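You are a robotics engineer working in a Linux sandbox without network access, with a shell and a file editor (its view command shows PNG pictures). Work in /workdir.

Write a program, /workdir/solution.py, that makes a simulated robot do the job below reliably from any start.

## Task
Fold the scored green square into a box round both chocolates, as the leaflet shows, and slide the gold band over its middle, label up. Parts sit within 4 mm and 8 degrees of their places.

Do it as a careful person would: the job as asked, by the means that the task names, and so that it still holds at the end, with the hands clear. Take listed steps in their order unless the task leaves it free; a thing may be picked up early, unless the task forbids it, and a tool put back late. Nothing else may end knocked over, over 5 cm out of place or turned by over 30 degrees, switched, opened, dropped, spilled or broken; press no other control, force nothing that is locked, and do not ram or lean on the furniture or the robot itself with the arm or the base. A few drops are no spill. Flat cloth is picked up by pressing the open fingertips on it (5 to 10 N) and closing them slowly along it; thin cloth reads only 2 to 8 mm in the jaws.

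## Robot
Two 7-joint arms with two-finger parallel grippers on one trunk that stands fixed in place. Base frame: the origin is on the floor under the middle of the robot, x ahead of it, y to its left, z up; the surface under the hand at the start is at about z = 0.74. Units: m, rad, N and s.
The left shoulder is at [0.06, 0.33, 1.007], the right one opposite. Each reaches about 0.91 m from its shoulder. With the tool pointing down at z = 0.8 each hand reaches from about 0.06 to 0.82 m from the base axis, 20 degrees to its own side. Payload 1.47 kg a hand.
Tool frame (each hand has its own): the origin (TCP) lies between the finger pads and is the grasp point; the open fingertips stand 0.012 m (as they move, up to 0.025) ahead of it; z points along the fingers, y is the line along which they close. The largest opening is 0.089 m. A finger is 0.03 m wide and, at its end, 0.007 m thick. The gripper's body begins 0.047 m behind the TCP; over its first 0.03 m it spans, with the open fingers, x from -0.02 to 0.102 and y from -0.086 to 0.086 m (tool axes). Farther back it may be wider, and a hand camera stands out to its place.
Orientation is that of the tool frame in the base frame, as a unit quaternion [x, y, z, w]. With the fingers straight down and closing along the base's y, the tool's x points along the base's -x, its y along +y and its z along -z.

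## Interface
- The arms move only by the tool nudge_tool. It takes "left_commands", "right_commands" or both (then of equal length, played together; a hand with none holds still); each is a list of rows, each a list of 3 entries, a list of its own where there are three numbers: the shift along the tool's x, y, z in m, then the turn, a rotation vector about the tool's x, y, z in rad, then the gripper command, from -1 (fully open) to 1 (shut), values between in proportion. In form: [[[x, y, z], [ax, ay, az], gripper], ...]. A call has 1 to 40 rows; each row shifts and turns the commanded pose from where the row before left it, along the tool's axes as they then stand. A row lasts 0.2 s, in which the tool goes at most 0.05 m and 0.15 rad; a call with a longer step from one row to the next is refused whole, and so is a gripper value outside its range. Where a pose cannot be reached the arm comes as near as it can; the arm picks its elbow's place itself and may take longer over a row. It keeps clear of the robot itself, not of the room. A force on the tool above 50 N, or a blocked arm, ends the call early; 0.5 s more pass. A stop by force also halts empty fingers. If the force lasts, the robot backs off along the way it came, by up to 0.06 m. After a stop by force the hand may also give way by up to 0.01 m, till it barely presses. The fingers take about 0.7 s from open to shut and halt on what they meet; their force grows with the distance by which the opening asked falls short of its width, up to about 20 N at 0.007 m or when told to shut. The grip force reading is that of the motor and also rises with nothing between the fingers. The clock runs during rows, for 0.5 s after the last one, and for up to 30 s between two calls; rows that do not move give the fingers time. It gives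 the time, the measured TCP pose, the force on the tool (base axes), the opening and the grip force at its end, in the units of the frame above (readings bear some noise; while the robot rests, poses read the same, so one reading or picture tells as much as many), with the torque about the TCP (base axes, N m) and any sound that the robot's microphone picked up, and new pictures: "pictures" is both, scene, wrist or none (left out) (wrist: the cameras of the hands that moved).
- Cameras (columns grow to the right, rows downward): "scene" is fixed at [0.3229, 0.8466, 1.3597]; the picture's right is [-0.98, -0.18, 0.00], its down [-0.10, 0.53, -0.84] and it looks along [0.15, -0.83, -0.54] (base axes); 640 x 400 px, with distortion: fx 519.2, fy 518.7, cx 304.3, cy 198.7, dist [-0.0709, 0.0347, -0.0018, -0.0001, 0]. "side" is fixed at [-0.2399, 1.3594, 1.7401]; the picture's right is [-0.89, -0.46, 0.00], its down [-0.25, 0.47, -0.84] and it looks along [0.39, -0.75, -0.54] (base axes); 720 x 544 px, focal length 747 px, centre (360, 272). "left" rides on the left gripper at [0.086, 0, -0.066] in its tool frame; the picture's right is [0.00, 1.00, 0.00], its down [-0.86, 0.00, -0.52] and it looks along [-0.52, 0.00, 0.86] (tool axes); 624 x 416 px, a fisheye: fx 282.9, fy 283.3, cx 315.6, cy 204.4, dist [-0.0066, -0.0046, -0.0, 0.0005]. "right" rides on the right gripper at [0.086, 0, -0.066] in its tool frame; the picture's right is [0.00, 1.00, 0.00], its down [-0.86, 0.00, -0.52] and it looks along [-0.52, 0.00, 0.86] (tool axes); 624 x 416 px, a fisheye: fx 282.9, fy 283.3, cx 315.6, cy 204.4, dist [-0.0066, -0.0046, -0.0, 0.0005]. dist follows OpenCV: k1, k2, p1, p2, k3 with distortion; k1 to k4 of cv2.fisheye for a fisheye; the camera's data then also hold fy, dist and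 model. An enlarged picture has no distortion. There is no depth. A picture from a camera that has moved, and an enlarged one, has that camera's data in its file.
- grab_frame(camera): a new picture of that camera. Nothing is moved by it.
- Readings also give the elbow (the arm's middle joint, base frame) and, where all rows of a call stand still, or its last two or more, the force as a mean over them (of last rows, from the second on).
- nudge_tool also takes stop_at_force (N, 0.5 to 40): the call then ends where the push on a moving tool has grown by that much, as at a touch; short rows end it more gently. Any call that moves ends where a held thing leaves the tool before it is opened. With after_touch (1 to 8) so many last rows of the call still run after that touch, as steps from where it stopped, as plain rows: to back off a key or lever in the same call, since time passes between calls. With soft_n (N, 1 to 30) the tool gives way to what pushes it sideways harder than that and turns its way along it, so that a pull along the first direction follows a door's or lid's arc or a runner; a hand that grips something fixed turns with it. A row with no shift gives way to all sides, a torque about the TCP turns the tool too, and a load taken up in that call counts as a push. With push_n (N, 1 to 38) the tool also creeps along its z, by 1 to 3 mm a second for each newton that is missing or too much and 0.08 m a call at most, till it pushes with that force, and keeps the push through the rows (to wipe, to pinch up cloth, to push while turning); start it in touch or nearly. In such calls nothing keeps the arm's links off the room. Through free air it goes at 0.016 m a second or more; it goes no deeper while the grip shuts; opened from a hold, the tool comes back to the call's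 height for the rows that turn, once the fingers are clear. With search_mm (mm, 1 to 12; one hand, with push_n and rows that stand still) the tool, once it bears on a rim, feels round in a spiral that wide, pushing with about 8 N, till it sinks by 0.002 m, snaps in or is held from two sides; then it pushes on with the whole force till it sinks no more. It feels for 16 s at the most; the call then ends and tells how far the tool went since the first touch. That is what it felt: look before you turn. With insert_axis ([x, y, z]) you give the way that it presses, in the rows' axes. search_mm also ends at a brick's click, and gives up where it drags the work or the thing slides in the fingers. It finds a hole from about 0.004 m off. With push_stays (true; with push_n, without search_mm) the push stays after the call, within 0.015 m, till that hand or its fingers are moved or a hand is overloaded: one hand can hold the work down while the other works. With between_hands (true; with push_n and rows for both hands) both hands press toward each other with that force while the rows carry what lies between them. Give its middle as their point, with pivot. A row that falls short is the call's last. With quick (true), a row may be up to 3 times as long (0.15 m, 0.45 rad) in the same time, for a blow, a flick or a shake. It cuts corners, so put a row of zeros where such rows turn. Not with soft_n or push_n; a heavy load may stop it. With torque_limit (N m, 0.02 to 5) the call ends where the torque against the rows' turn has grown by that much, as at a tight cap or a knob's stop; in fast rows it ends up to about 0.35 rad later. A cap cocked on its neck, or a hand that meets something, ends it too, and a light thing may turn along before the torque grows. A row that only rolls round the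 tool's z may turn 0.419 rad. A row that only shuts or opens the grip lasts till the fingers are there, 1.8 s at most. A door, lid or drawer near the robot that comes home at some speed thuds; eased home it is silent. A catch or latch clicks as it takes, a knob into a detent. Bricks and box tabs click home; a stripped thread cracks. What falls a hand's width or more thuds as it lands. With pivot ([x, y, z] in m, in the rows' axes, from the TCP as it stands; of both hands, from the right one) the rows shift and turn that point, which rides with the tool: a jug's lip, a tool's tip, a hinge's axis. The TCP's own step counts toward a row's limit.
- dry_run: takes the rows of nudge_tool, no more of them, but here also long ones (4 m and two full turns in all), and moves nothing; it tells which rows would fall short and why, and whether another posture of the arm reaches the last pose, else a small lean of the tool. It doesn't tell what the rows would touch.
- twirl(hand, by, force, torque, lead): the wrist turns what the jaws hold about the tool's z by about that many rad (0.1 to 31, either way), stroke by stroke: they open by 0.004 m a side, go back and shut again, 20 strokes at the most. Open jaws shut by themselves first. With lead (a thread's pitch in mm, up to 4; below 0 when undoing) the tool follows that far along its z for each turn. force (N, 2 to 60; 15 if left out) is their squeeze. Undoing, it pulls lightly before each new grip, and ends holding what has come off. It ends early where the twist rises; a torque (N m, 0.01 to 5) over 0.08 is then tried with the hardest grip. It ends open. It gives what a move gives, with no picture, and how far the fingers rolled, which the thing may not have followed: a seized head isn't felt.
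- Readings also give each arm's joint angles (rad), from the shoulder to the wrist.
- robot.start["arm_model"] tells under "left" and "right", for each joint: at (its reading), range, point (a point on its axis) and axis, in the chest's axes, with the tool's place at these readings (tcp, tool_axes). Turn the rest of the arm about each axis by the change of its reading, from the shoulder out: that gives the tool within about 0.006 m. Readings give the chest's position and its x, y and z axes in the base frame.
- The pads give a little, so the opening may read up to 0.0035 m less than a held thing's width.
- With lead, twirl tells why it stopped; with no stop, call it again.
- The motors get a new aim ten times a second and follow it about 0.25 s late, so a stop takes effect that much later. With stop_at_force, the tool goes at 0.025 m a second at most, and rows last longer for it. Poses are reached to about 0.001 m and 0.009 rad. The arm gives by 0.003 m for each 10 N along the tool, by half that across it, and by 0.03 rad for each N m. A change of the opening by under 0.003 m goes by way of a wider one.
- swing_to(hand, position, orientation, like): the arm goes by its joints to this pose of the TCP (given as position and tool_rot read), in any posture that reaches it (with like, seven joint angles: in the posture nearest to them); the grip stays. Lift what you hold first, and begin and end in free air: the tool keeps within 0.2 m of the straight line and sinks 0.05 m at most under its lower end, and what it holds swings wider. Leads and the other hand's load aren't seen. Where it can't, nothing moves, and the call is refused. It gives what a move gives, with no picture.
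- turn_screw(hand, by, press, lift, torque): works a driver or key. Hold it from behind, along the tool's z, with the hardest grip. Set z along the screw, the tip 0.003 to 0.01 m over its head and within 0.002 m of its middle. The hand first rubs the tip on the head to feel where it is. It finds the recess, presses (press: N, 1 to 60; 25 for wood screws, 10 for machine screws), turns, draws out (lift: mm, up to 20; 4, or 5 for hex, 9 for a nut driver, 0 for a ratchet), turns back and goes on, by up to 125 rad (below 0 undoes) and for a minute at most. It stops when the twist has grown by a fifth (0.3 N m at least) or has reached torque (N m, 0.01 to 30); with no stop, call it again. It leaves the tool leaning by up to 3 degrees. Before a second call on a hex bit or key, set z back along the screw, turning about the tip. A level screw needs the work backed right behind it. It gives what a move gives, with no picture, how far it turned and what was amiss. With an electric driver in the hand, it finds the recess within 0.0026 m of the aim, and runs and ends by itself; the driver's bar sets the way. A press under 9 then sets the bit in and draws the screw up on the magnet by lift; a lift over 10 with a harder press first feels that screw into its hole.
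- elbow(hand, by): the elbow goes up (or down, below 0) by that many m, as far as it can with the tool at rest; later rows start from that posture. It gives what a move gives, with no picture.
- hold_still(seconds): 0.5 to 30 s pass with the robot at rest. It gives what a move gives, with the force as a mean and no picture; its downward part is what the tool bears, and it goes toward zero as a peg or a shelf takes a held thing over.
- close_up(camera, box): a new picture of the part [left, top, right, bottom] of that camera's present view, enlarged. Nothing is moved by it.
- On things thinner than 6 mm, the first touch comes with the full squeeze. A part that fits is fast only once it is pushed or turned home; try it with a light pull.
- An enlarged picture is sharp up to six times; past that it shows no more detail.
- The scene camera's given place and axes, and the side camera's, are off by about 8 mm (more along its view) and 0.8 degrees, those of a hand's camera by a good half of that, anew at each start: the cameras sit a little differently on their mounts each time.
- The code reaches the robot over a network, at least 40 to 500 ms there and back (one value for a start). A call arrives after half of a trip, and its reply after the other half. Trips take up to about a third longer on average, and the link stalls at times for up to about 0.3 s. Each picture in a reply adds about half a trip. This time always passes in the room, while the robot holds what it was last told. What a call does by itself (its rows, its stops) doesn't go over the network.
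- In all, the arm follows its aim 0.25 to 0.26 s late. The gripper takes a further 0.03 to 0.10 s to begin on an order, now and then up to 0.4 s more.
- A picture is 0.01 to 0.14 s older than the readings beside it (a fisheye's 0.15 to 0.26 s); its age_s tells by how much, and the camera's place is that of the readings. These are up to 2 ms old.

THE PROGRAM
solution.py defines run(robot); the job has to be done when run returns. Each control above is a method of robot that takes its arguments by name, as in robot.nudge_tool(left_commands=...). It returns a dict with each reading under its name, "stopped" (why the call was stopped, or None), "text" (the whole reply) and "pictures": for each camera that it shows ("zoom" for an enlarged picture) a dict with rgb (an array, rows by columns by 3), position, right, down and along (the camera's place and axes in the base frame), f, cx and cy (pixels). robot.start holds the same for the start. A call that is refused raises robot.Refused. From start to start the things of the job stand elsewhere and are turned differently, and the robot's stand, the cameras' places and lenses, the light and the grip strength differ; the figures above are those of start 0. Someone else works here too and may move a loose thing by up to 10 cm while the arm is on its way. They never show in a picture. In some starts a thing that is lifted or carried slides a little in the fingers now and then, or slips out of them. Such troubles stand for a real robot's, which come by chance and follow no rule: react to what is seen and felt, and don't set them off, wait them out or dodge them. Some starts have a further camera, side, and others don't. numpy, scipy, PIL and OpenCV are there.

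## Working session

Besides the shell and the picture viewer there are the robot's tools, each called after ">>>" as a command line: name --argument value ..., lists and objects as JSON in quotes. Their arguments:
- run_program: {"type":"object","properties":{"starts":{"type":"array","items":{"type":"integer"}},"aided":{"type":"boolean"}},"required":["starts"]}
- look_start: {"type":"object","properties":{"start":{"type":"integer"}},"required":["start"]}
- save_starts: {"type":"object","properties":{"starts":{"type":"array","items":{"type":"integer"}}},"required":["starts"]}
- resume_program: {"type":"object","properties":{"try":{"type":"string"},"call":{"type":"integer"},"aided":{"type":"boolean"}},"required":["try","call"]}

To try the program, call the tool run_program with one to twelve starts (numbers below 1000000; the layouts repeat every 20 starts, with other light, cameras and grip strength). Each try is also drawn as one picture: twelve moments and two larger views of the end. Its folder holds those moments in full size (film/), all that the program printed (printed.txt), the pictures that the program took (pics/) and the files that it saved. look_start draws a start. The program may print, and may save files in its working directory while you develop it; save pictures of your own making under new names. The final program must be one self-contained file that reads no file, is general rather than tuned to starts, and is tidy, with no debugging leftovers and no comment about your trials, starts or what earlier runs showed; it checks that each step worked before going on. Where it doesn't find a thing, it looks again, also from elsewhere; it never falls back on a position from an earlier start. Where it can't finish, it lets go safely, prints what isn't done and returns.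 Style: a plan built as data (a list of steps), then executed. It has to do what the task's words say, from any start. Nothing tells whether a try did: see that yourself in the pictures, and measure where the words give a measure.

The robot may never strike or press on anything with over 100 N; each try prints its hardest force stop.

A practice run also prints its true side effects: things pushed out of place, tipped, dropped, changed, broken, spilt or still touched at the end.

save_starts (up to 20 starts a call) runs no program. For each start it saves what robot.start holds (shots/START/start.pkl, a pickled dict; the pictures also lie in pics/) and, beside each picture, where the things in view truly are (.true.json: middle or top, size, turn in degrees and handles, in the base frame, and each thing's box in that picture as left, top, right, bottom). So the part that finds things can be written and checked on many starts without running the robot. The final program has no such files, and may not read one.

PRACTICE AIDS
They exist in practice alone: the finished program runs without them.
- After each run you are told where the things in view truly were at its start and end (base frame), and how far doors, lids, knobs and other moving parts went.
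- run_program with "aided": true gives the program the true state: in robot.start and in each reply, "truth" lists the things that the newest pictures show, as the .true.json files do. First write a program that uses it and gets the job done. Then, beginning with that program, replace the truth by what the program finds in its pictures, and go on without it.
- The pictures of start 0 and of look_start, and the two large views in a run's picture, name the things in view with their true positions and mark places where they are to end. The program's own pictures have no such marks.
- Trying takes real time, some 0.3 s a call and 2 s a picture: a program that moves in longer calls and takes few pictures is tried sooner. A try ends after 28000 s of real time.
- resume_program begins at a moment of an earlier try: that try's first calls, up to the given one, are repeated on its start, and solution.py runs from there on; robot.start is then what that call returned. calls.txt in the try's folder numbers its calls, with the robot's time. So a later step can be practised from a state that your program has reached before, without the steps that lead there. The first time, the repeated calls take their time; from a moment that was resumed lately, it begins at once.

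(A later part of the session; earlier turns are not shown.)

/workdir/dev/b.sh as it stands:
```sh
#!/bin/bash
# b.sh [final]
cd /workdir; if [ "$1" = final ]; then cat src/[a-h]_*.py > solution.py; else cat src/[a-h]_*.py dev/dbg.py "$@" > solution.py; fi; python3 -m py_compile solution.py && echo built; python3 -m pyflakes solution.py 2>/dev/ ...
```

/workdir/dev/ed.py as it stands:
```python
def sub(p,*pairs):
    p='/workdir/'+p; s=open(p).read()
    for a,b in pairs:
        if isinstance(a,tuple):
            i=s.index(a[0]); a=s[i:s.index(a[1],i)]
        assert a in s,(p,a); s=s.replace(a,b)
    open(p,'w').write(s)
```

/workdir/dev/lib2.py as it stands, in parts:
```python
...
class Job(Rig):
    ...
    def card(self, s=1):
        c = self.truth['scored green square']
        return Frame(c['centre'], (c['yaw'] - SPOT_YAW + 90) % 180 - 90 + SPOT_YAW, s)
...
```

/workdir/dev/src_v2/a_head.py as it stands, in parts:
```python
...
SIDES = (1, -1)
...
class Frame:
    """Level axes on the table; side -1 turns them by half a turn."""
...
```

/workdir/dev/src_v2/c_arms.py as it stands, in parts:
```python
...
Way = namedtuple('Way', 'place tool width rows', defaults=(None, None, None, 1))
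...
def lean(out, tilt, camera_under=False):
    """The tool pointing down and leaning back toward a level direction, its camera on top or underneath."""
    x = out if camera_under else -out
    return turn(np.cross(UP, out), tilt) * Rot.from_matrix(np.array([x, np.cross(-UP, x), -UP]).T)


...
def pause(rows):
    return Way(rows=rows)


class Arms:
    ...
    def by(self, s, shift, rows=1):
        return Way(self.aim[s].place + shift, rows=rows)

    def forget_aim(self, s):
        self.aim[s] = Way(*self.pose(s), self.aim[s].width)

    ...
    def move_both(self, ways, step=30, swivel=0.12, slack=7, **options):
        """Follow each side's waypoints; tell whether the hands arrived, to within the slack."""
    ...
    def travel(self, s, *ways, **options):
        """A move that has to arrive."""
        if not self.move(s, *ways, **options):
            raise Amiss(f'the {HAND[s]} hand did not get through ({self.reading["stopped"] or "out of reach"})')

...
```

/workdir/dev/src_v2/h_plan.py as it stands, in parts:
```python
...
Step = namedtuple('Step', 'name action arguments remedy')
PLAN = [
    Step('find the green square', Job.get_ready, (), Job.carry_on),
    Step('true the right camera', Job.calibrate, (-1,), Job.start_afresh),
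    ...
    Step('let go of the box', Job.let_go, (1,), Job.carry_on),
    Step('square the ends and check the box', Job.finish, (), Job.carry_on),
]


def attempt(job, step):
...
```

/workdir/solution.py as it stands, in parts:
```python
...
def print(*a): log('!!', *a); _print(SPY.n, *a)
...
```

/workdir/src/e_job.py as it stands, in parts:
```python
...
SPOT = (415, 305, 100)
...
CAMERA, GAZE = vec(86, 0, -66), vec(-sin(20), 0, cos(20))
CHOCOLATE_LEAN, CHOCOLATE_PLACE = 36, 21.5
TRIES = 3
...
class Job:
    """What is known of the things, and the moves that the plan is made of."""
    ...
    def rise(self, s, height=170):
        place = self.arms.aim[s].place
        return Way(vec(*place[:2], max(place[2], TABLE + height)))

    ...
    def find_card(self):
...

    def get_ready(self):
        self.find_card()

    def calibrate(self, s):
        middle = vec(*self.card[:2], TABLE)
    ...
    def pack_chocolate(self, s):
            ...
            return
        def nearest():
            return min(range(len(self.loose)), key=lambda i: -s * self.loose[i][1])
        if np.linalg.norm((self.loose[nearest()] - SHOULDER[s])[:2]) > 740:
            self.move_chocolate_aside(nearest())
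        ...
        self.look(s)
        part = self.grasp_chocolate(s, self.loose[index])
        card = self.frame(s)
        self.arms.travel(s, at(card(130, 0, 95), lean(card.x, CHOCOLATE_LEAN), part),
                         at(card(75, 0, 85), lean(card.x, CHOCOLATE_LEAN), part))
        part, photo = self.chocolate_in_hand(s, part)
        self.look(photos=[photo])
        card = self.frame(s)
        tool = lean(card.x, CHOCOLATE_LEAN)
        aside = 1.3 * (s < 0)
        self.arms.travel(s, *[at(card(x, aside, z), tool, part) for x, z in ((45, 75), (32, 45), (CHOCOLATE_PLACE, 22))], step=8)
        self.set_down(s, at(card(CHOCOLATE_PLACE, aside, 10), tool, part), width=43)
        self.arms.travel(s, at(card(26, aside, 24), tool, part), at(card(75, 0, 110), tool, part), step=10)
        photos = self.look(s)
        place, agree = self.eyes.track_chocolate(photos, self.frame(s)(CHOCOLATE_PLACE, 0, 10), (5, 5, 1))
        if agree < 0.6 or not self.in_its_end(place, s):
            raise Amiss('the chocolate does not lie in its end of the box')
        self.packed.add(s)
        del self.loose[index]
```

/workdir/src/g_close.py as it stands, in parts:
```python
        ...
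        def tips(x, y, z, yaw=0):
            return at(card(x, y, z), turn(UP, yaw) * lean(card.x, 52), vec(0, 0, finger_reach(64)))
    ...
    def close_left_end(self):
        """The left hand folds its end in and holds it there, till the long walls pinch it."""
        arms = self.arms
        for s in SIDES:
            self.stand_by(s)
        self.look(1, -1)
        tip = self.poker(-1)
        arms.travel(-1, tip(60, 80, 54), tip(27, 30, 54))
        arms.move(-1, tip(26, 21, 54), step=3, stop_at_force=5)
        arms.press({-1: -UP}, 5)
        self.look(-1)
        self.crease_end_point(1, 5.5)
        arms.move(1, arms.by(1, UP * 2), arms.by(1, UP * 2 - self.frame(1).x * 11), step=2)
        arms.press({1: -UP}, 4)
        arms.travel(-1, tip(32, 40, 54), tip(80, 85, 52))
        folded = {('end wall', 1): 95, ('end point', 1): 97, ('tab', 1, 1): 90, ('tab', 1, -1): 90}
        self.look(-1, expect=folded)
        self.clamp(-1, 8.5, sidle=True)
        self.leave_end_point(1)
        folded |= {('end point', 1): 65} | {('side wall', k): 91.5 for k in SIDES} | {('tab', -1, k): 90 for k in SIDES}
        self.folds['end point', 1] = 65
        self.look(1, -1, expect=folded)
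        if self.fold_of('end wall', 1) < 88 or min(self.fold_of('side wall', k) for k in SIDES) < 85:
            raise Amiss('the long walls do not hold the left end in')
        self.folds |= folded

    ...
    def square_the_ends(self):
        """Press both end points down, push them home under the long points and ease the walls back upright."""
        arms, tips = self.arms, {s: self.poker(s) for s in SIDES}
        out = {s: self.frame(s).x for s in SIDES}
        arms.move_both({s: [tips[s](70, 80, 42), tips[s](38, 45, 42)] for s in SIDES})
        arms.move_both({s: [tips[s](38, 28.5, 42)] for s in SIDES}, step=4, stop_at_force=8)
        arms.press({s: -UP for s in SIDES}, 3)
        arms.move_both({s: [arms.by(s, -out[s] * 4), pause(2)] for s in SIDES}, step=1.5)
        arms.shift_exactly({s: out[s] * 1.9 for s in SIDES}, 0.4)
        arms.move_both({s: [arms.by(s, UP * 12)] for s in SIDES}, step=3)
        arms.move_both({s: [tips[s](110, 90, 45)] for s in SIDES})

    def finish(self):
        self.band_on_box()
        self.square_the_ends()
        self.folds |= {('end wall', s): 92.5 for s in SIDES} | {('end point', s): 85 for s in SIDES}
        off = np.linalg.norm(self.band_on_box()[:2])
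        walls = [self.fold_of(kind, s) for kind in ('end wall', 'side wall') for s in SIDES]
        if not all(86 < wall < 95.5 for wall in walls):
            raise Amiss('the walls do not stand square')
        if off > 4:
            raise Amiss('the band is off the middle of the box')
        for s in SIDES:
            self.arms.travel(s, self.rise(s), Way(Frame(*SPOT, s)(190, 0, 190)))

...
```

```bash
cd /workdir; for s in 34 41; do grep ' SQ ' runs/040_start$s/log.txt | sed 's/array(//g; s/)//g; s/  */ /g' | cut -c4-170; done; grep -B8 -A3 '!! lay' runs/040_start41/log.txt | cut -c1-200
```

```text
 --- 38 4 1.9 3
 above y 315.0 walls 94.2 96.0 pts 83.4 81.5 band 0.0 tips [[35.1, -3.3, 46.2], [-42.8, 2.2, 41.4]] F [[ 0.8, -0.3, -0.1], [0.5, 0.3, 0. ]]
 down y 315.0 walls 94.2 96.1 pts 83.4 81.4 band 1.0 tips [[37.5, -1.1, 29.5], [-42.6, 2.8, 26.1]] F [[-0.1, 0. , 0.5], [0.1, 0.3, 1.7]]
 pressed y 316.0 walls 96.1 96.1 pts 96.6 81.4 band 0.0 tips [[35.4, -0.3, 26.5], [-43.2, 2.7, 26. ]] F [[ 0.8, -0.6, 2.8], [-1.4, -0.4, 4. ]]
 pushed y 318.0 walls 96.1 96.2 pts 96.6 81.2 band 0.0 tips [[29.9, 0.3, 25.6], [-42.9, 3. , 26.2]] F [[-0.2, 0.3, 1.4], [-2.8, -0.5, 3.7]]
 back y 319.0 walls 95.0 96.1 pts 94.2 81.3 band 0.0 tips [[30.7, -0.8, 25.9], [-46.2, 4.3, 23.9]] F [[ 0.7, -0.8, 0.6], [-0.2, 0.4, 1. ]]
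 up y 319.0 walls 95.3 96.1 pts 82.2 81.3 band 0.0 tips [[29.9, -1.3, 38.4], [-46.7, 3.3, 35.8]] F [[ 0.7, -0.1, -0.1], [-0.3, 0.2, 0.3]]
 --- 35 4 2.5 3
 above y 319.0 walls 95.3 96.1 pts 82.2 81.3 band 0.0 tips [[37.4, 0.5, 44.1], [-36.2, -3.5, 48.3]] F [[-0.8, 0.1, 0.3], [-0.1, 0.5, 1. ]]
 down y 319.0 walls 95.3 96.1 pts 82.2 81.3 band 0.0 tips [[35.2, -1.5, 29.1], [-35.2, -2.9, 31.2]] F [[ 0.3, -0.1, 0.1], [-0.1, 0.3, 0.3]]
 pressed y 319.0 walls 96.1 96.1 pts 96.8 96.6 band 1.0 tips [[35.8, -1.6, 25.3], [-34.7, -3.2, 26.1]] F [[-0.1, -0.8, 2.9], [0.1, 0.1, 2.8]]
 pushed y 319.0 walls 96.1 96.1 pts 96.8 96.6 band 0.0 tips [[32.2, -0.5, 24.8], [-30.9, -3.6, 25.5]] F [[-0.1, 0.1, 2.2], [-0. , -0.2, 0.6]]
 back y 319.0 walls 90.3 91.6 pts 102.9 101.6 band 0.0 tips [[34.7, -0.8, 24.8], [-33.8, -3.8, 25.2]] F [[ 0.2, -0.5, 2.8], [-0.2, 0.5, 1.9]]
 up y 319.0 walls 89.2 91.0 pts 88.5 86.6 band 0.0 tips [[35.4, 0.9, 37.2], [-35.3, -3.2, 36.8]] F [[ 0.6, 0.7, -0.5], [-0.2, 0.7, -0.3]]
 --- 35 4 2.5 3
 above y 319.0 walls 89.2 91.0 pts 88.5 86.6 band 0.0 tips [[36.9, -0.6, 46.2], [-33.6, -4.1, 47.5]] F [[ 0.5, 0.4, -0.6], [-0.6, -0. , -0.1]]
 down y 319.0 walls 89.2 91.0 pts 88.5 86.6 band 0.0 tips [[35.8, 0.1, 29.1], [-33.9, -4.1, 29.8]] F [[0. , 0.1, 0.9], [-0.3, 0.3, 0.9]]
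 pressed y 320.0 walls 89.7 91.6 pts 103.5 101.6 band 0.0 tips [[34.9, 0.2, 25.4], [-34.8, -3.5, 25.3]] F [[-0.8, -0.2, 4. ], [ 0. , -0.3, 2.5]]
 pushed y 320.0 walls 96.1 96.1 pts 96.9 96.9 band 0.2 tips [[32.4, -0.1, 24.9], [-31.6, -3.4, 25. ]] F [[0.6, 0. , 4.1], [ 0.6, -0. , 2.9]]
 back y 319.0 walls 90.1 92.1 pts 103.0 101.0 band 1.2 tips [[35.7, 0.2, 25.4], [-33. , -3.5, 25.1]] F [[-0. , 0.8, 1. ], [-0.3, 0.8, 2.9]]
 up y 319.0 walls 90.0 90.8 pts 87.7 86.9 band 0.0 tips [[35.3, 0.2, 37.2], [-34.9, -4.3, 34.9]] F [[-0.1, 0.3, 0.1], [ 0.4, 0.3, -1.1]]
 --- 35 4 3.2 3
 above y 319.0 walls 90.0 90.8 pts 87.7 86.9 band 0.0 tips [[35. , -0.9, 43.4], [-34.8, -1.7, 47.6]] F [[-0.1, 0.3, -0.1], [-0.2, -0.6, 0.8]]
 down y 319.0 walls 90.1 90.8 pts 87.7 86.9 band 0.0 tips [[36.2, -1. , 27.7], [-36. , -3.8, 30.3]] F [[ 0.1, -0.5, 0.1], [ 0.3, -0.6, -0.8]]
 pressed y 319.0 walls 91.4 90.0 pts 101.9 103.2 band 0.0 tips [[35.8, -1.1, 25.3], [-35.8, -3.2, 25.6]] F [[-0.7, 0.5, 3.2], [-0.8, -0.4, 2.8]]
 pushed y 319.0 walls 96.1 96.2 pts 96.8 96.8 band 0.0 tips [[32.1, -1.4, 25.3], [-31.1, -3.6, 24.9]] F [[ 0.9, -0.3, 2.9], [-0.4, 0.1, 1.5]]
 back y 319.0 walls 89.1 88.2 pts 104.2 105.0 band 0.3 tips [[35.6, -1.1, 25. ], [-34.9, -2.8, 25.4]] F [[-0.9, -0.1, 3.2], [-0.5, 0.3, 2.9]]
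 up y 319.0 walls 88.9 87.8 pts 88.8 89.9 band 0.3 tips [[35. , -0.7, 36.5], [-34.9, -3.3, 36.3]] F [[-0.8, 0.6, -0.6], [-0.7, -0.2, -0.9]]
 --- 35 4 4.5 3
 above y 319.0 walls 88.9 87.8 pts 88.8 89.9 band 0.3 tips [[32.9, -1.5, 44.9], [-34.7, -5.3, 46.4]] F [[0.1, 0.6, 0.2], [0.8, 1. , 0.4]]
 down y 319.0 walls 88.9 87.8 pts 88.8 89.9 band 0.3 tips [[34.3, -0.9, 29.3], [-35.3, -3.2, 30.1]] F [[ 0.7, -0.3, -0.2], [-0.5, 0. , -0.2]]
 pressed y 318.0 walls 90.3 89.2 pts 103.1 104.0 band 1.2 tips [[36.1, -1. , 24.5], [-33.8, -4.1, 25.5]] F [[-0. , 0.7, 4.4], [-0.1, -0.5, 3.2]]
 pushed y 318.0 walls 96.1 96.2 pts 97.0 96.9 band 1.0 tips [[32.8, -1.2, 24.3], [-30.1, -3.6, 24.8]] F [[ 0.8, -0.3, 4.4], [-0.7, -0.3, 3.3]]
 back y 319.0 walls 86.1 83.0 pts 107.1 109.9 band 0.2 tips [[36.7, -0.9, 24.7], [-36.5, -3.4, 25.1]] F [[ 0.7, -0.3, 4.5], [0.8, 0.4, 2.9]]
 up y 319.0 walls 85.9 82.7 pts 81.0 66.8 band 0.0 tips [[36.6, -1.2, 34.5], [-36.1, -3.8, 35.1]] F [[ 0.4, -0.1, -0.5], [0.2, 0.8, 1.1]]
 --- 35 6 2.5 3
 above y 319.0 walls 85.9 82.7 pts 81.0 64.6 band 0.0 tips [[34.8, -0.5, 45. ], [-35.3, -5.3, 46.3]] F [[-0.2, -0.8, 0.5], [ 0.1, -0.1, -0.4]]
 down y 319.0 walls 86.0 82.7 pts 91.5 91.6 band 0.0 tips [[34.3, 0.7, 28.4], [-35.7, -4.7, 29. ]] F [[-1.6, -0.3, 0.3], [ 0.1, -0.9, -0.3]]
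 pressed y 319.0 walls 87.0 84.3 pts 106.2 108.7 band 0.2 tips [[34.8, -0.2, 24.4], [-34.5, -3.7, 25. ]] F [[0.8, 0.5, 2.6], [ 0.3, -0.2, 2.7]]
 pushed y 319.0 walls 96.2 92.5 pts 97.0 100.9 band 0.2 tips [[29.2, -0.8, 24.7], [-29.6, -3.8, 24.5]] F [[2.6, 0.2, 4. ], [-1.2, 0.8, 3.9]]
 back y 319.0 walls 92.7 86.7 pts 100.6 106.5 band 0.0 tips [[31., -1., 24.], [-32.1, -4.5, 24.5]] F [[-1.1, -0.6, 3. ], [0.4, 0.2, 2.6]]
 up y 319.0 walls 92.1 84.8 pts 85.6 71.4 band 0.2 tips [[31.3, -0.3, 35. ], [-31.7, -3.4, 34.7]] F [[-0. , 0.2, 0.2], [-0.8, -0.4, 1.1]]
 --- 38 4 1.9 3
 above y 308.0 walls 95.5 96.0 pts 82.0 81.4 band 0.0 tips [[38.2, -0.5, 46. ], [-43.2, 0.4, 42.7]] F [[ 0.2, 0.1, -0.2], [-0.1, 0.2, -0.2]]
 down y 310.0 walls 95.5 96.1 pts 81.9 81.3 band 0.0 tips [[36.7, 0.5, 28.5], [-44.5, 0.7, 25.4]] F [[ 0.1, 0.3, -0.4], [-0.3, -0.3, 0.7]]
 pressed y 311.0 walls 96.1 96.2 pts 96.7 81.3 band -0.2 tips [[35.3, -0.8, 25.9], [-46.1, 0.6, 23.6]] F [[ 1.2, -0.3, 3. ], [-1.1, -0.5, 3.1]]
 pushed y 315.0 walls 96.1 96.2 pts 96.6 81.5 band -1.0 tips [[27.4, 0.9, 25.7], [-46.8, 1. , 23.3]] F [[1.6, 1.1, 1.6], [-1.2, -1.2, 1.5]]
 back y 316.0 walls 95.9 96.1 pts 95.6 81.4 band -1.0 tips [[28.6, 1.2, 24.8], [-49.5, 0.2, 21.3]] F [[ 0.1, 0.7, -0.3], [ 0.2, -0. , 0.9]]
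 up y 316.0 walls 95.9 96.1 pts 81.6 81.4 band -1.0 tips [[28.8, 1.1, 36.6], [-49.3, 0.5, 34.7]] F [[ 0.2, -0.6, 0.5], [-0. , 0.3, 0.4]]
 --- 35 4 2.5 3
 above y 316.0 walls 95.9 96.1 pts 81.6 81.4 band -1.0 tips [[36.9, 0.4, 44.2], [-39.8, 0.7, 42.1]] F [[0.8, 1. , 0.2], [-0.2, -0.6, 1. ]]
 down y 317.0 walls 96.1 96.0 pts 83.8 84.1 band -1.0 tips [[34.6, -0.4, 28.5], [-39.7, 1.5, 27. ]] F [[0.7, 0.8, 0.1], [ 0.5, -0.5, 0.9]]
 pressed y 316.0 walls 95.9 95.5 pts 97.0 97.2 band -0.2 tips [[35.7, -1.6, 26.4], [-39.3, 0.7, 25.9]] F [[ 0. , -0.4, 2.7], [1.1, 0.2, 3.3]]
 pushed y 316.0 walls 96.1 96.2 pts 96.8 96.7 band -0.2 tips [[31.6, -1. , 25.6], [-36.8, 0.6, 25.7]] F [[ 1. , -0.1, 2.5], [-0.3, -0.2, 2.9]]
 back y 317.0 walls 90.4 88.5 pts 102.8 104.4 band -1.0 tips [[34. , -0.2, 25.4], [-40.1, 1.1, 25.7]] F [[-0.2, 0.5, 2.8], [ 0.2, -0. , 3.1]]
 up y 317.0 walls 89.9 88.0 pts 87.8 89.7 band -1.2 tips [[33.8, -0.6, 36.9], [-39.7, 0.4, 35.8]] F [[ 0.2, -0.5, 0.6], [-0.3, -0.9, 0. ]]
 --- 35 4 2.5 3
 above y 317.0 walls 89.9 88.0 pts 87.8 89.7 band -1.2 tips [[34.7, -1.1, 45.8], [-38.3, 1.3, 41.8]] F [[ 0.5, 0.2, -0.4], [ 0.7, -0.6, 0.8]]
 down y 317.0 walls 90.2 89.4 pts 88.6 98.2 band -1.0 tips [[34.5, -0.1, 28.4], [-38.2, 2. , 26.5]] F [[-0.4, 0.6, 0.1], [0.6, 0.3, 1.4]]
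 pressed y 317.0 walls 89.5 88.7 pts 103.7 104.4 band -1.0 tips [[35.2, -0.7, 25.6], [-38.9, 1.4, 25.5]] F [[-0.7, -0.3, 2.5], [ 0.5, -0. , 4. ]]
 pushed y 317.0 walls 96.1 96.1 pts 96.8 96.8 band -1.2 tips [[31.6, -1.2, 25.3], [-34.8, 1.5, 25.3]] F [[ 0.4, -0.6, 2.9], [-1.2, 0.2, 2.9]]
 back y 317.0 walls 90.5 89.4 pts 102.8 103.7 band -1.0 tips [[34.5, -0.6, 24.9], [-37.6, 1.2, 25.7]] F [[-1. , 0.8, 2.2], [ 0.8, -0.4, 2.2]]
 up y 317.0 walls 89.3 88.3 pts 88.4 89.4 band -1.2 tips [[34.2, -1.1, 35.5], [-38.7, 0.4, 35.8]] F [[-0.7, 0. , -0.5], [ 0.2, 0.4, -0.2]]
 --- 35 4 3.2 3
 above y 317.0 walls 89.3 88.3 pts 88.4 89.4 band -1.2 tips [[35.7, -3.3, 43.8], [-37.3, 0.4, 40.6]] F [[-0.2, 0. , 0.4], [0.2, 0.2, 0. ]]
 down y 317.0 walls 89.4 88.2 pts 90.4 104.7 band -1.0 tips [[35.4, -1.3, 28.6], [-39.5, 1.1, 25.3]] F [[ 1.1, -0.5, 0.4], [ 0.9, -0.8, 1.4]]
 pressed y 317.0 walls 91.2 88.4 pts 102.0 104.9 band -1.0 tips [[35.1, -1.3, 25.6], [-39.1, 0.8, 25.1]] F [[-0.3, 0.6, 2.9], [0. , 0. , 3.4]]
 pushed y 317.0 walls 96.1 95.4 pts 96.8 97.6 band -1.0 tips [[31.1, -1.1, 25.3], [-35.9, 0.7, 25.4]] F [[ 0.6, -0.1, 2.7], [ 0.3, -0.3, 3.1]]
 back y 317.0 walls 88.8 89.2 pts 104.4 104.0 band -1.0 tips [[34.7, -1.1, 25.7], [-38.9, 0.4, 25.1]] F [[-0.1, -0.2, 2.7], [0.7, 1.1, 3.6]]
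 up y 316.0 walls 87.7 87.8 pts 90.0 89.9 band -0.2 tips [[36.2, -1.4, 36.8], [-38. , 0.4, 36.4]] F [[ 0.8, -0.3, -0.7], [-0.8, 0.5, 0.7]]
 --- 35 4 4.5 3
 above y 316.0 walls 87.7 87.8 pts 90.0 89.9 band -0.2 tips [[36.9, -1.7, 45.9], [-38.5, 0.8, 41.1]] F [[-1.2, 0.2, 0.4], [-0.2, -0.3, -0.1]]
 down y 316.0 walls 88.0 89.4 pts 89.8 101.2 band -1.2 tips [[35.9, -1.7, 29.3], [-37.6, 0.1, 25.7]] F [[ 0.4, -0.6, 0.9], [ 0.7, -0.6, 0.8]]
 pressed y 316.0 walls 90.0 89.2 pts 103.2 104.0 band -1.0 tips [[35.6, -1.4, 25.5], [-37.5, 0.9, 25.2]] F [[ 0.1, -0. , 2.7], [ 0.2, -0.6, 2.6]]
 pushed y 316.0 walls 96.2 96.1 pts 96.8 96.8 band -1.0 tips [[31.9, -1.6, 25.4], [-34. , 0.9, 25. ]] F [[ 0.8, -0.5, 4. ], [-1.6, 0.3, 3.9]]
 back y 316.0 walls 86.1 86.2 pts 107.0 107.0 band -1.0 tips [[36.6, -0.8, 25.6], [-38.6, 0.7, 25.2]] F [[0. , 0.6, 2.9], [0.6, 0.1, 3.2]]
 up y 316.0 walls 85.9 85.4 pts 66.3 81.5 band -1.2 tips [[36. , -1.1, 36.8], [-38.1, -0.2, 35.2]] F [[0.2, 0.7, 0.5], [-0.1, 0. , 0.7]]
 --- 35 6 2.5 3
 above y 316.0 walls 85.9 85.4 pts 66.3 81.5 band -1.2 tips [[33.9, -1.8, 42.3], [-36.8, 0.9, 40.5]] F [[-0.4, 0.3, 0.8], [ 0.1, -1. , 0. ]]
 down y 316.0 walls 85.9 84.6 pts 98.2 108.1 band -1.2 tips [[33.2, -1.8, 27.7], [-39.2, -0.2, 24.9]] F [[ 0.1, -0.2, 0.5], [-0.2, 0.8, 1.5]]
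 pressed y 316.0 walls 84.8 84.7 pts 108.3 108.4 band -1.0 tips [[34.3, -1.3, 25. ], [-38.8, 0.3, 24.7]] F [[-0.2, 0.6, 2.9], [-0.9, 0.2, 5.4]]
 pushed y 316.0 walls 95.0 96.1 pts 98.2 97.0 band -1.2 tips [[28.1, -1.5, 24.6], [-32.6, 0.1, 25.3]] F [[0.8, 0.8, 3.3], [-0.5, 0.7, 3.8]]
 back y 316.0 walls 89.6 91.5 pts 103.8 101.9 band -1.0 tips [[30.5, -1.5, 24.4], [-35. , 0.7, 24.7]] F [[-0.4, -0.3, 3.8], [ 0.4, -0.4, 5. ]]
 up y 315.0 walls 88.7 88.2 pts 89.0 89.5 band 0.0 tips [[31.8, -1.9, 35.6], [-36. , 1.9, 33.6]] F [[-0. , -0.2, -1.3], [-0.3, 0.6, -0.5]]
      true                    80  82  80  82 |  40  39 |  18  18 |  73  74 |  -1  -2 d[ 0.4  0.6 -0.8] choc []
== lay in the first chocolate (call 243, 434 s)
  248 pack_chocolate<attempt  79  82  79  80 |  38  40 |  17  16 |  72  72 |   0   1 @[417.6 304.6 101.5] F[[0,0,0],[1,0,0]]
      true                    80  82  80  82 |  40  39 |  18  18 |  73  74 |  -1  -2 d[ 0.6 -0.4 -0.5] choc []
    choc [ 440.8 -103.1  756.4] 0.94 err [-0.2 -1.1  1.4]
    choc [ 440.7 -102.5  755.3] 0.95 err [-0.3 -0.5  0.3]
    squeeze -1 True ask 36.4 w 38.9 f 6.2
    choc [441.6 191.2 820.6] 0.60 err [-2.4 16.2 71.6]
!! lay in the first chocolate: the chocolate slipped out of the fingers
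    stop 265 let_go<start_afresh<attempt<attempt<run<run<<mod stopped in row 1 (right hand): the held thing left the tool; the comma
    loose [array([559.5,  45. , 748.6]), array([444.1, 174.8, 745.4])] [380.  -11.5 764.8  38.6   0.   -2.7]
  293 pack_chocolate<attempt  80  81  80  80 |  37  41 |  16  16 |  72  73 |   0   1 @[417.5 304.3 101.6] F[[-1,-1,-1],[1,0,0]]
```

```bash
cd /workdir; python3 - <<'EOF'
import sys; sys.path.insert(0, 'dev')
from ed import sub
sub('src/g_close.py',
("""        arms.move_both({s: [tips[s](70, 80, 42), tips[s](38, 45, 42)] for s in SIDES})
        arms.move_both({s: [tips[s](38, 28.5, 42)] for s in SIDES}, step=4, stop_at_force=8)
""", """        arms.move_both({s: [tips[s](70, 80, 42), tips[s](35, 48, 42), pause(3)] for s in SIDES}, step=15)
        for s in SIDES:
            arms.forget_aim(s)
        arms.move_both({s: [tips[s](35, 28.5, 42)] for s in SIDES}, step=4, stop_at_force=8)
"""),
("[arms.by(s, -out[s] * 4), pause(2)]", "[arms.by(s, -out[s] * 4.5), pause(2)]"),
("""        if not all(86 < wall < 95.5 for wall in walls):
""", """        if not all(87.5 < wall < 95.3 for wall in walls):
"""),
("""        for s in SIDES:
            self.arms.travel(s, self.rise(s), Way(Frame(*SPOT, s)(190, 0, 190)))
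""", ""))
sub('src/h_plan.py',
("""    Step('square the ends and check the box', Job.finish, (), Job.carry_on),
""", """    Step('square the ends and check the box', Job.finish, (), Job.carry_on),
    Step('take the right hand away', Job.leave_work, (-1,), Job.carry_on),
    Step('take the left hand away', Job.leave_work, (1,), Job.carry_on),
"""))
sub('src/e_job.py',
("CHOCOLATE_LEAN, CHOCOLATE_PLACE = 36, 21.5", "CHOCOLATE_LEAN, CHOCOLATE_PLACE, CHOCOLATE_ASIDE = 36, 21.5, {1: 0, -1: 1.3}"),
("""        tool = lean(card.x, CHOCOLATE_LEAN)
        aside = 1.3 * (s < 0)
""", """        tool, aside = lean(card.x, CHOCOLATE_LEAN), CHOCOLATE_ASIDE[s]
"""),
("""            return
        def nearest():""", """            return

        def nearest():"""))
EOF
cat src/b_vision.py src/d_eyes.py; grep -h "band_on_box<finish" runs/03[789]_start*/log.txt | awk -F'|' '{print $4}' | sort | uniq -c
```

```text
# ---------------------------------------------------------------- shapes
# The card's state is its place, its yaw, its height and twelve hinge angles. "End" panels are the
# short ones, on its +x or -x side; "side" panels are the long ones, on its +y or -y side.

HINGES = ([('tab', s, k) for s in SIDES for k in SIDES]
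          + [(name, s) for name in ('end wall', 'end point', 'side wall', 'side point') for s in SIDES])
INDEX = {hinge: 4 + i for i, hinge in enumerate(HINGES)}
FLAT = [{'tab': 22, 'end wall': 9, 'side wall': 9}.get(hinge[0], 16) for hinge in HINGES]


def mirrored(half):
    return np.array(half + [(along, -across) for along, across in half[::-1]], float)


BASE = mirrored([(-45, 32), (45, 32)])
TAB = np.array([(0, 1.5), (21, 2.5), (21.8, 7.8), (6.8, 22.8), (0, 24)])
PANELS = {'end': (45, mirrored([(0, 30.5), (26, 30.5)]), mirrored([(0, 29), (10.5, 23.2), (28.6, 5), (30.6, 0)])),
          'side': (32, mirrored([(0, 45), (27.5, 45)]), mirrored([(0, 43.2), (10.6, 34.5), (40, 5), (42, 0)]))}
CIRCLE = np.array([heading(angle) for angle in range(0, 360, 15)])
CHOCOLATE = np.vstack([CIRCLE * radius + UP * z for radius, z in ((19, -9), (19.7, -7), (19.7, 7), (19, 9))])
BAND_SIZE, LABEL_RADIUS = vec(26, 72, 34.5), 17


def card_shape(state):
    """The card's panels, each as (corners, value in the mask)."""
    frame = Frame(*state[:3])
    floor = frame(0, 0, 0.8 + state[3])
    panels = [floor + BASE @ frame.axes[:2]]
    for kind, (reach, wall, point) in PANELS.items():
        for s in SIDES:
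            out, across = (frame.x * s, frame.y) if kind == 'end' else (frame.y * s, frame.x)
            fold = state[INDEX[kind + ' wall', s]]
            both = fold + state[INDEX[kind + ' point', s]]
            foot, rise = floor + out * reach, out * cos(fold) + UP * sin(fold)
            panels.append(foot + wall @ [rise, across])
            panels.append(foot + rise * wall[1, 0] + point @ [out * cos(both) + UP * sin(both), across])
            for k in SIDES if kind == 'end' else ():
                tab = state[INDEX['tab', s, k]]
                flap = across * k * cos(tab) + (UP * cos(fold) - out * sin(fold)) * sin(tab)
                panels.append(foot + across * k * 30.4 + TAB @ [flap, rise])
    return [(panel, 255) for panel in panels]


def chocolate_shape(state):
    """A chocolate with its middle at the state's x, y, z."""
    return [(state[:3] + CHOCOLATE, 255)]


def band_turn(state):
    return Rot.from_euler('ZYX', state[3:6], degrees=True)


def band_shape(state):
    """The band at x, y, z, yaw, pitch, roll; its hole runs along its x, and its label is not gold."""
    ring = [(1, 1), (-1, 1), (-1, -1), (1, -1)]
    faces = [np.array([(-1, *a), (1, *a), (1, *b), (-1, *b)]) * BAND_SIZE / 2 for a, b in zip(ring, ring[1:] + ring[:1])]
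    label = CIRCLE * LABEL_RADIUS + UP * BAND_SIZE[2] / 2
    axes = band_turn(state).as_matrix().T
    return [(state[:3] + face @ axes, 255) for face in faces] + [(state[:3] + label @ axes, 0)]


# ---------------------------------------------------------------- pictures

def finger_reach(width):
    """How far the fingertips stand ahead of the TCP at this opening."""
    return -29.7 + np.sqrt(55 ** 2 - (width / 2 - 9) ** 2)


def hand_boxes(width):
    """Boxes round a hand, in its own axes: body, camera, knuckles and fingers."""
    tip, half = finger_reach(width), width / 2
    return np.array([[(-45, -58, -350), (45, 58, -44)], [(40, -26, -130), (115, 26, -60)],
                     [(-18, -half - 45, -65), (18, half + 45, tip - 45)],
                     [(-17, half - 1, tip - 45), (17, half + 13, tip + 1)],
                     [(-17, -half - 13, tip - 45), (17, 1 - half, tip + 1)]])


def grown(image, size):
    return cv2.dilate(image, np.ones((size, size), np.uint8))


def cover(excess, total, pure):
    """How much of each pixel has a colour, from that colour's excess over grey."""
    core = (excess > pure * total + 0.015).astype(np.uint8)
    full = grown(excess * core, 5)
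    return np.maximum(core, np.clip(excess / np.maximum(full, 1e-3), 0, 1) * (full > 0)).astype(np.float32)


def with_glints(gold, light):
    """The gold together with its highlights, which are too bright to have a colour."""
    core = (gold > 0.5).astype(np.uint8)
    bright = light > max(0.88 * light.max(), 1.08)
    between = cv2.morphologyEx(core, cv2.MORPH_CLOSE, cv2.getStructuringElement(cv2.MORPH_ELLIPSE, (31, 31))) > 0
    _, patches = cv2.connectedComponents(((core > 0) | (bright & between)).astype(np.uint8))
    foil = np.zeros_like(core)
    for patch in np.unique(patches[bright & between]):
        outlines, _ = cv2.findContours((patches == patch).astype(np.uint8), cv2.RETR_EXTERNAL, cv2.CHAIN_APPROX_SIMPLE)
        cv2.fillPoly(foil, outlines, 1)
    return np.maximum(gold, cv2.erode(foil, np.ones((3, 3), np.uint8)) | (bright & between)).astype(np.float32)


class Photo:
    """A hand camera's picture, sorted by colour. The mount's error is an argument wherever it matters."""

    def __init__(self, side, picture, other_hand):
        self.side, self.other_hand = side, other_hand
        self.position = np.array(picture['position']) * 1000
        self.axes = np.array([picture['right'], picture['down'], picture['along']])
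        self.focal, self.middle = vec(picture['f'], picture['fy']), vec(picture['cx'], picture['cy'])
        self.dist = picture['dist']
        rgb = cv2.GaussianBlur(np.asarray(picture['rgb'], np.float32), (0, 0), 0.6)
        pixels = rgb[:300:3, 100:-100:3].reshape(-1, 3)
        greyish = pixels[(np.ptp(pixels, axis=1) < 0.25 * pixels.max(1)) & (pixels.min(1) > 45)]
        grey = np.median(greyish, axis=0) if len(greyish) > 50 else vec(150, 150, 150)
        red, green, blue = np.moveaxis(rgb / grey.astype(np.float32), 2, 0)
        gold = cover(red - blue, red + blue, 0.24)
        foil = with_glints(gold * (red > 0.3), red)
        glow = grown((foil > 0.5).astype(np.uint8), 45)
        self.masks = {'green': cover(green - red, green + red, 0.22 - 0.15 * glow), 'gold': gold, 'foil': foil}
        dark = (red + green + blue < 1.05) & (np.maximum(gold, self.masks['green']) < 0.5)
        self.hidden = grown(dark.astype(np.float32), 3)
        self.hidden[int(0.86 * len(rgb)):] = 1

    def pose(self, mount):
        """The camera's place and its axes, as rows."""
        return self.position + mount[:3] @ self.axes, turn(mount[3:], 1).as_matrix().T @ self.axes

    def pixels(self, rays):
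        """Where rays, in the camera's axes, meet the fisheye picture."""
        radius = np.maximum(np.hypot(rays[..., 0], rays[..., 1]), 1e-9)
        angle = np.arctan2(radius, rays[..., 2])
        angle = angle * np.polyval([*self.dist[::-1], 1], angle ** 2)
        return (rays[..., :2] * (angle / radius)[..., None] * self.focal + self.middle).astype(np.float32)

    def sample(self, image, pixels, outside=0.0):
        return cv2.remap(image, pixels, None, cv2.INTER_LINEAR, borderValue=outside)

    def blocked(self, rays, pixels, mount):
        """Where a hand, or the picture's edge, keeps the camera from seeing."""
        place, axes = self.pose(mount)
        other_place, other_tool, other_width = self.other_hand
        start = other_tool.inv().apply(place - other_place)
        along = rays[2::4, 2::4] @ axes @ other_tool.as_matrix() + 1e-9
        hit = np.zeros(along.shape[:2], np.float32)
        for box in hand_boxes(other_width):
            low, high = (box[0] - start) / along, (box[1] - start) / along
            hit[np.minimum(low, high).max(-1).clip(0) < np.maximum(low, high).min(-1)] = 1
        return np.maximum(self.sample(self.hidden, pixels, 1.0), cv2.resize(hit, rays.shape[1::-1]))


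class View:
    """The part of a photo that shows a given ball, as a pinhole picture of one colour."""

    def __init__(self, photo, mount, colour, middle, radius, screen=(), grain=0.5):
        self.photo, self.mount = photo, mount
        place, axes = photo.pose(mount)
        along = axes @ (middle - place)
        distance = np.linalg.norm(along)
        right = np.cross([0, 1, 0], along)
        self.aim = np.array([right, np.cross(along, right), along])
        self.aim /= np.linalg.norm(self.aim, axis=1)[:, None]
        self.focal, self.size = distance / grain, int(radius / grain / 8) * 16
        steps = (np.arange(self.size) - self.size / 2) / self.focal
        rays = np.dstack([*np.meshgrid(steps, steps), np.ones((self.size,) * 2)]) @ self.aim
        pixels = photo.pixels(rays)
        self.seen = photo.sample(photo.masks[colour], pixels)
        in_front = self.draw([(corners, 255) for corners, _ in screen])
        if colour == 'green':
            in_front = np.maximum(in_front, photo.sample(np.maximum(photo.masks['gold'], photo.masks['foil']), pixels))
        self.known = 1 - np.maximum(photo.blocked(rays, pixels, mount), grown(in_front, 5))

    def draw(self, shape, mount=None):
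        place, axes = self.photo.pose(self.mount if mount is None else mount)
        axes = (self.aim @ axes).T
        image = np.zeros((self.size, self.size), np.uint8)
        for corners, value in shape:
            rays = (corners - place) @ axes
            flat = rays[:, :2] / np.maximum(rays[:, 2:], 5) * self.focal + self.size / 2
            cv2.fillConvexPoly(image, cv2.convexHull(np.rint(flat * 16).astype(np.int32)), value, shift=4)
        return image.astype(np.float32) / 255

    def mismatch(self, shape, coarse, mount=None):
        difference = (self.draw(shape, mount) - self.seen) * self.known
        small = cv2.resize(difference, None, fx=1 / coarse, fy=1 / coarse, interpolation=cv2.INTER_AREA)
        return cv2.GaussianBlur(small, (0, 0), 1.0).ravel() * np.sqrt(0.1 * coarse ** 3)

    def overlap(self, shape):
        """The share of the drawn and the seen outline that is common to both, and the share that is in sight."""
        drawn = self.draw(shape)
        near = grown(drawn, 25) * self.known
        common = (np.minimum(drawn, self.seen) * near).sum() / max((np.maximum(drawn, self.seen) * near).sum(), 1)
        return common, (drawn * self.known).sum() / max(drawn.sum(), 1)


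def fit(mismatch, guess, spread, nudge, levels=(8, 4, 2), start=None):
    """Least squares from coarse to fine; values stay about their spread from the guess, and fixed at spread 0."""
    free = np.flatnonzero(spread)
    state = np.array(guess if start is None else start, float)

    def residual(values, coarse):
        return np.concatenate([mismatch(values, coarse), (values - guess)[free] / spread[free]])

    for coarse in levels:
        now = residual(state, coarse)
        for _ in range(6):
            steps = np.eye(len(state))[free] * nudge * coarse / 2
            slopes = np.array([residual(state + step, coarse) - residual(state - step, coarse) for step in steps]) / 2
            move = np.linalg.solve(slopes @ slopes.T, -slopes @ now)
            for share in (1.5, 1, 0.4):
                then = residual(state + share * move @ steps, coarse)
                if then @ then < now @ now:
                    state, now = state + share * move @ steps, then
                    break
            else:
                break
            if np.abs(move).max() < 0.3:
                break
    return state, now @ now


# ---------------------------------------------------------------- finding things

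MAP_GRAIN = 2.0
MAP = np.stack(np.meshgrid(np.arange(150, 760, MAP_GRAIN), np.arange(-480, 620, MAP_GRAIN)), -1)
CARD_NUDGE = vec(0.5, 0.5, 0.5, 1, *[2] * 12)
BAND_NUDGE = vec(0.5, 0.5, 1, 1, 2, 2)


def band_parts(band):
    """Three points along the band, each with about 18 mm of it round about."""
    return [band[:3] + heading(band[3] + 90) * along for along in (-22, 0, 22)]


class Eyes:
    """Finds the card, the chocolates and the band in photos."""

    def __init__(self):
        self.mount = {s: np.zeros(6) for s in SIDES}

    def views(self, photos, colour, middle, radius, screen=()):
        return [View(photo, self.mount[photo.side], colour, middle, radius, screen) for photo in photos]

    def blobs(self, photos, colour, height, least_area, most_area):
        """Places of a colour's patches at a height over the table, on which all photos that show them agree."""
        points = np.dstack([MAP, np.full(MAP.shape[:2], TABLE + height)])
        seen, known = np.zeros((2, *MAP.shape[:2]))
        for photo in photos:
            place, axes = photo.pose(self.mount[photo.side])
            rays = (points - place) @ axes.T
            pixels = photo.pixels(rays)
            clear = (1 - photo.blocked(rays, pixels, self.mount[photo.side])) * (rays[..., 2] > 0)
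            clear = clear / np.linalg.norm(rays, axis=2) ** 4
            seen += clear * photo.sample(photo.masks[colour], pixels)
            known += clear
        mask = cv2.morphologyEx((seen > 0.6 * known).astype(np.uint8), cv2.MORPH_CLOSE, np.ones((3, 3), np.uint8))
        _, _, stats, middles = cv2.connectedComponentsWithStats(mask)
        return [vec(*(MAP[0, 0] + middle * MAP_GRAIN), TABLE + height)
                for area, middle in zip(stats[1:, cv2.CC_STAT_AREA] * MAP_GRAIN ** 2, middles[1:]) if least_area < area < most_area]

    def clearest(self, photos, point, count):
        """The photos that show a point best."""
        def rank(photo):
            ray = photo.axes @ (point - photo.position)
            ring = (point + CIRCLE * 30 - photo.position) @ photo.axes.T
            hidden = photo.sample(photo.hidden, photo.pixels(ring[None]), 1.0).mean()
            return np.linalg.norm(ray) * (1 + 3 * hidden) + 1e4 * (ray[2] < 0)
        return sorted(photos, key=rank)[:count]

    @staticmethod
    def match(views, shape, guess, spread, nudge, **options):
        """A shape fitted to views: its state, the misfit, and how well the outlines agree."""
        def mismatch(state, coarse):
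            drawn = shape(state)
            return np.concatenate([view.mismatch(drawn, coarse) for view in views])
        state, misfit = fit(mismatch, np.array(guess, float), np.array(spread, float), nudge, **options)
        agree, in_sight = np.array([view.overlap(shape(state)) for view in views]).T
        return state, misfit, np.average(agree, weights=in_sight + 1e-6) * (in_sight.max() > 0.25)

    def search_card(self, photos, folds, yaws):
        """The card wherever it lies, or None."""
        best = None
        for point in self.blobs(photos, 'green', 8, 2000, 45000):
            views = self.views(self.clearest(photos, point, 1), 'green', point, 140)
            for yaw in yaws:
                found = self.match(views, card_shape, [*point[:2], yaw, 0, *folds], [40, 40, 40, 4] + [0] * 12,
                                   CARD_NUDGE, levels=(16, 8, 4))
                if found[2] > 0.85 and (best is None or found[1] < best[1]):
                    best = found
        return None if best is None else best[0] * (np.arange(16) != 3)

    def track_card(self, photos, guesses, hinge_spread, screen=()):
        """The card near the likeliest of the guesses, or None."""
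        views = self.views(photos, 'green', vec(*guesses[0][:2], TABLE + 15), 125, screen)
        fits = [self.match(views, card_shape, guess, [8, 8, 6, 0, *hinge_spread], CARD_NUDGE) for guess in guesses]
        state, _, agree = min(fits, key=lambda found: found[1])
        return state if agree > 0.87 else None

    def calibrate(self, photos, card):
        """Fit one camera's mount, and the flat card, to its photos; give the card, or None if they disagree."""
        s = photos[0].side
        views = self.views(photos, 'green', vec(*card[:2], TABLE + 5), 130)

        def mismatch(values, coarse):
            drawn = card_shape(values[:16])
            return np.concatenate([view.mismatch(drawn, coarse, values[16:]) for view in views])
        values = np.concatenate([card[:4], FLAT, np.zeros(6)])
        nudge = np.concatenate([CARD_NUDGE, [0.5] * 3, [0.15] * 3])
        rough, _ = fit(mismatch, values, vec(15, 15, 8, 0, *[0] * 12, 6, 6, 6, 0.6, 0.6, 0.6), nudge, levels=(16, 8, 4))
        values, _ = fit(mismatch, values, vec(15, 15, 8, 0, *[1.5] * 12, 6, 6, 6, 0.6, 0.6, 0.6), nudge, levels=(2,), start=rough)
        for view in views:
            view.mount = values[16:]
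        if min(view.overlap(card_shape(values[:16]))[0] for view in views) < 0.94:
            return None
        self.mount[s] = values[16:]
        return values[:16]

    def track_chocolate(self, photos, guess, spread=(10, 10, 3)):
        views = self.views(photos, 'foil', guess, 44)
        state, _, agree = self.match(views, chocolate_shape, guess, spread, vec(0.5, 0.5, 1))
        return state, agree

    def bare_share(self, photo, place):
        """How much of a chocolate that is known to lie at a place shows in a photo."""
        view, = self.views([photo], 'foil', place, 44)
        drawn = view.draw(chocolate_shape(place))
        return (drawn * view.seen).sum() / drawn.sum()

    def track_band(self, photos, guess, spread=(10, 10, 3, 15, 5, 5), shape=band_shape, **options):
        views = self.views(photos, 'gold', guess[:3], 68)
        state, _, agree = self.match(views, shape, guess, spread, BAND_NUDGE, **options)
        return state, agree

    def search_chocolates(self, photos, band):
        """All chocolates that lie on the table, the surest first."""
        found = []
        for point in self.blobs(photos, 'foil', 12, 600, 4500):
            seeds = [point + offset for offset in [np.zeros(3), *CIRCLE[::4] * 20]]
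            for seed in seeds:
                if all(np.linalg.norm(seed - state) > 32 for _, state in found):
                    state, agree = self.track_chocolate(self.clearest(photos, seed, 2), seed)
                    if agree > 0.7 and 4 < state[2] - TABLE < 21 and all(np.linalg.norm(state - other) > 32 for _, other in found):
                        found.append((agree, state))
                    elif seed is seeds[0] and agree < 0.35:
                        break
        return [state for _, state in sorted(found, key=lambda item: -item[0])
                if band is None or min(np.linalg.norm((state - part)[:2]) for part in band_parts(band)) > 24]

    def search_band(self, photos):
        """The band wherever it stands, or None. Its label parts it into two gold patches."""
        points = self.blobs(photos, 'gold', 32, 150, 4500)
        pairs = [(a, b) for i, a in enumerate(points) for b in points[:i] if 35 < np.linalg.norm(a - b) < 70]
        seeds = [((a + b) / 2, np.degrees(np.arctan2(*(a - b)[1::-1])) + 90) for a, b in pairs]
        seeds += [(point, yaw) for point in points for yaw in range(0, 180, 45)]
        best = (None, 0.7)
        for point, yaw in seeds:
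            guess = vec(*point[:2], TABLE + 20, yaw, 0, 0)
            state, agree = self.track_band(self.clearest(photos, point, 2), guess, (15, 15, 3, 30, 0, 4), levels=(8, 4))
            if agree > best[1] and 12 < state[2] - TABLE < 30:
                best = (state, agree)
            if best[1] > 0.85:
                break
        return best[0]

      8   90  91 
      2   90  92 
      6   91  90 
     29   91  91 
      2   92  90 
      1   93  90 
```

```bash
cd /workdir; python3 - <<'EOF'
import sys; sys.path.insert(0, 'dev')
from ed import sub
sub('src/e_job.py', ("""    def get_ready(self):
        self.find_card()

""", ""))
sub('src/h_plan.py', ("Job.get_ready", "Job.find_card"))
EOF
dev/b.sh final; wc solution.py; grep -n "#" solution.py | grep -v -- '-----'; awk 'length > 130' solution.py | wc -l
python3 - <<'EOF'
import ast, re
src = open('/workdir/solution.py').read(); t = ast.parse(src)
names = [n.name for n in ast.walk(t) if isinstance(n, (ast.FunctionDef, ast.ClassDef))]
names += [x.id for n in t.body if isinstance(n, ast.Assign) for tg in n.targets for x in ast.walk(tg) if isinstance(x, ast.Name)]
print('unused:', [n for n in names if len(re.findall(r'\b' + n + r'\b', src)) < 2])
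EOF
```

```text
built
 1433  8408 70745 solution.py
65:# The card's state is its place, its yaw, its height and twelve hinge angles. "End" panels are the
66:# short ones, on its +x or -x side; "side" panels are the long ones, on its +y or -y side.
1034:    # Nothing holds the walls but the band, so from here on one hand clamps the long walls.
5
unused: ['run', '__call__']
```

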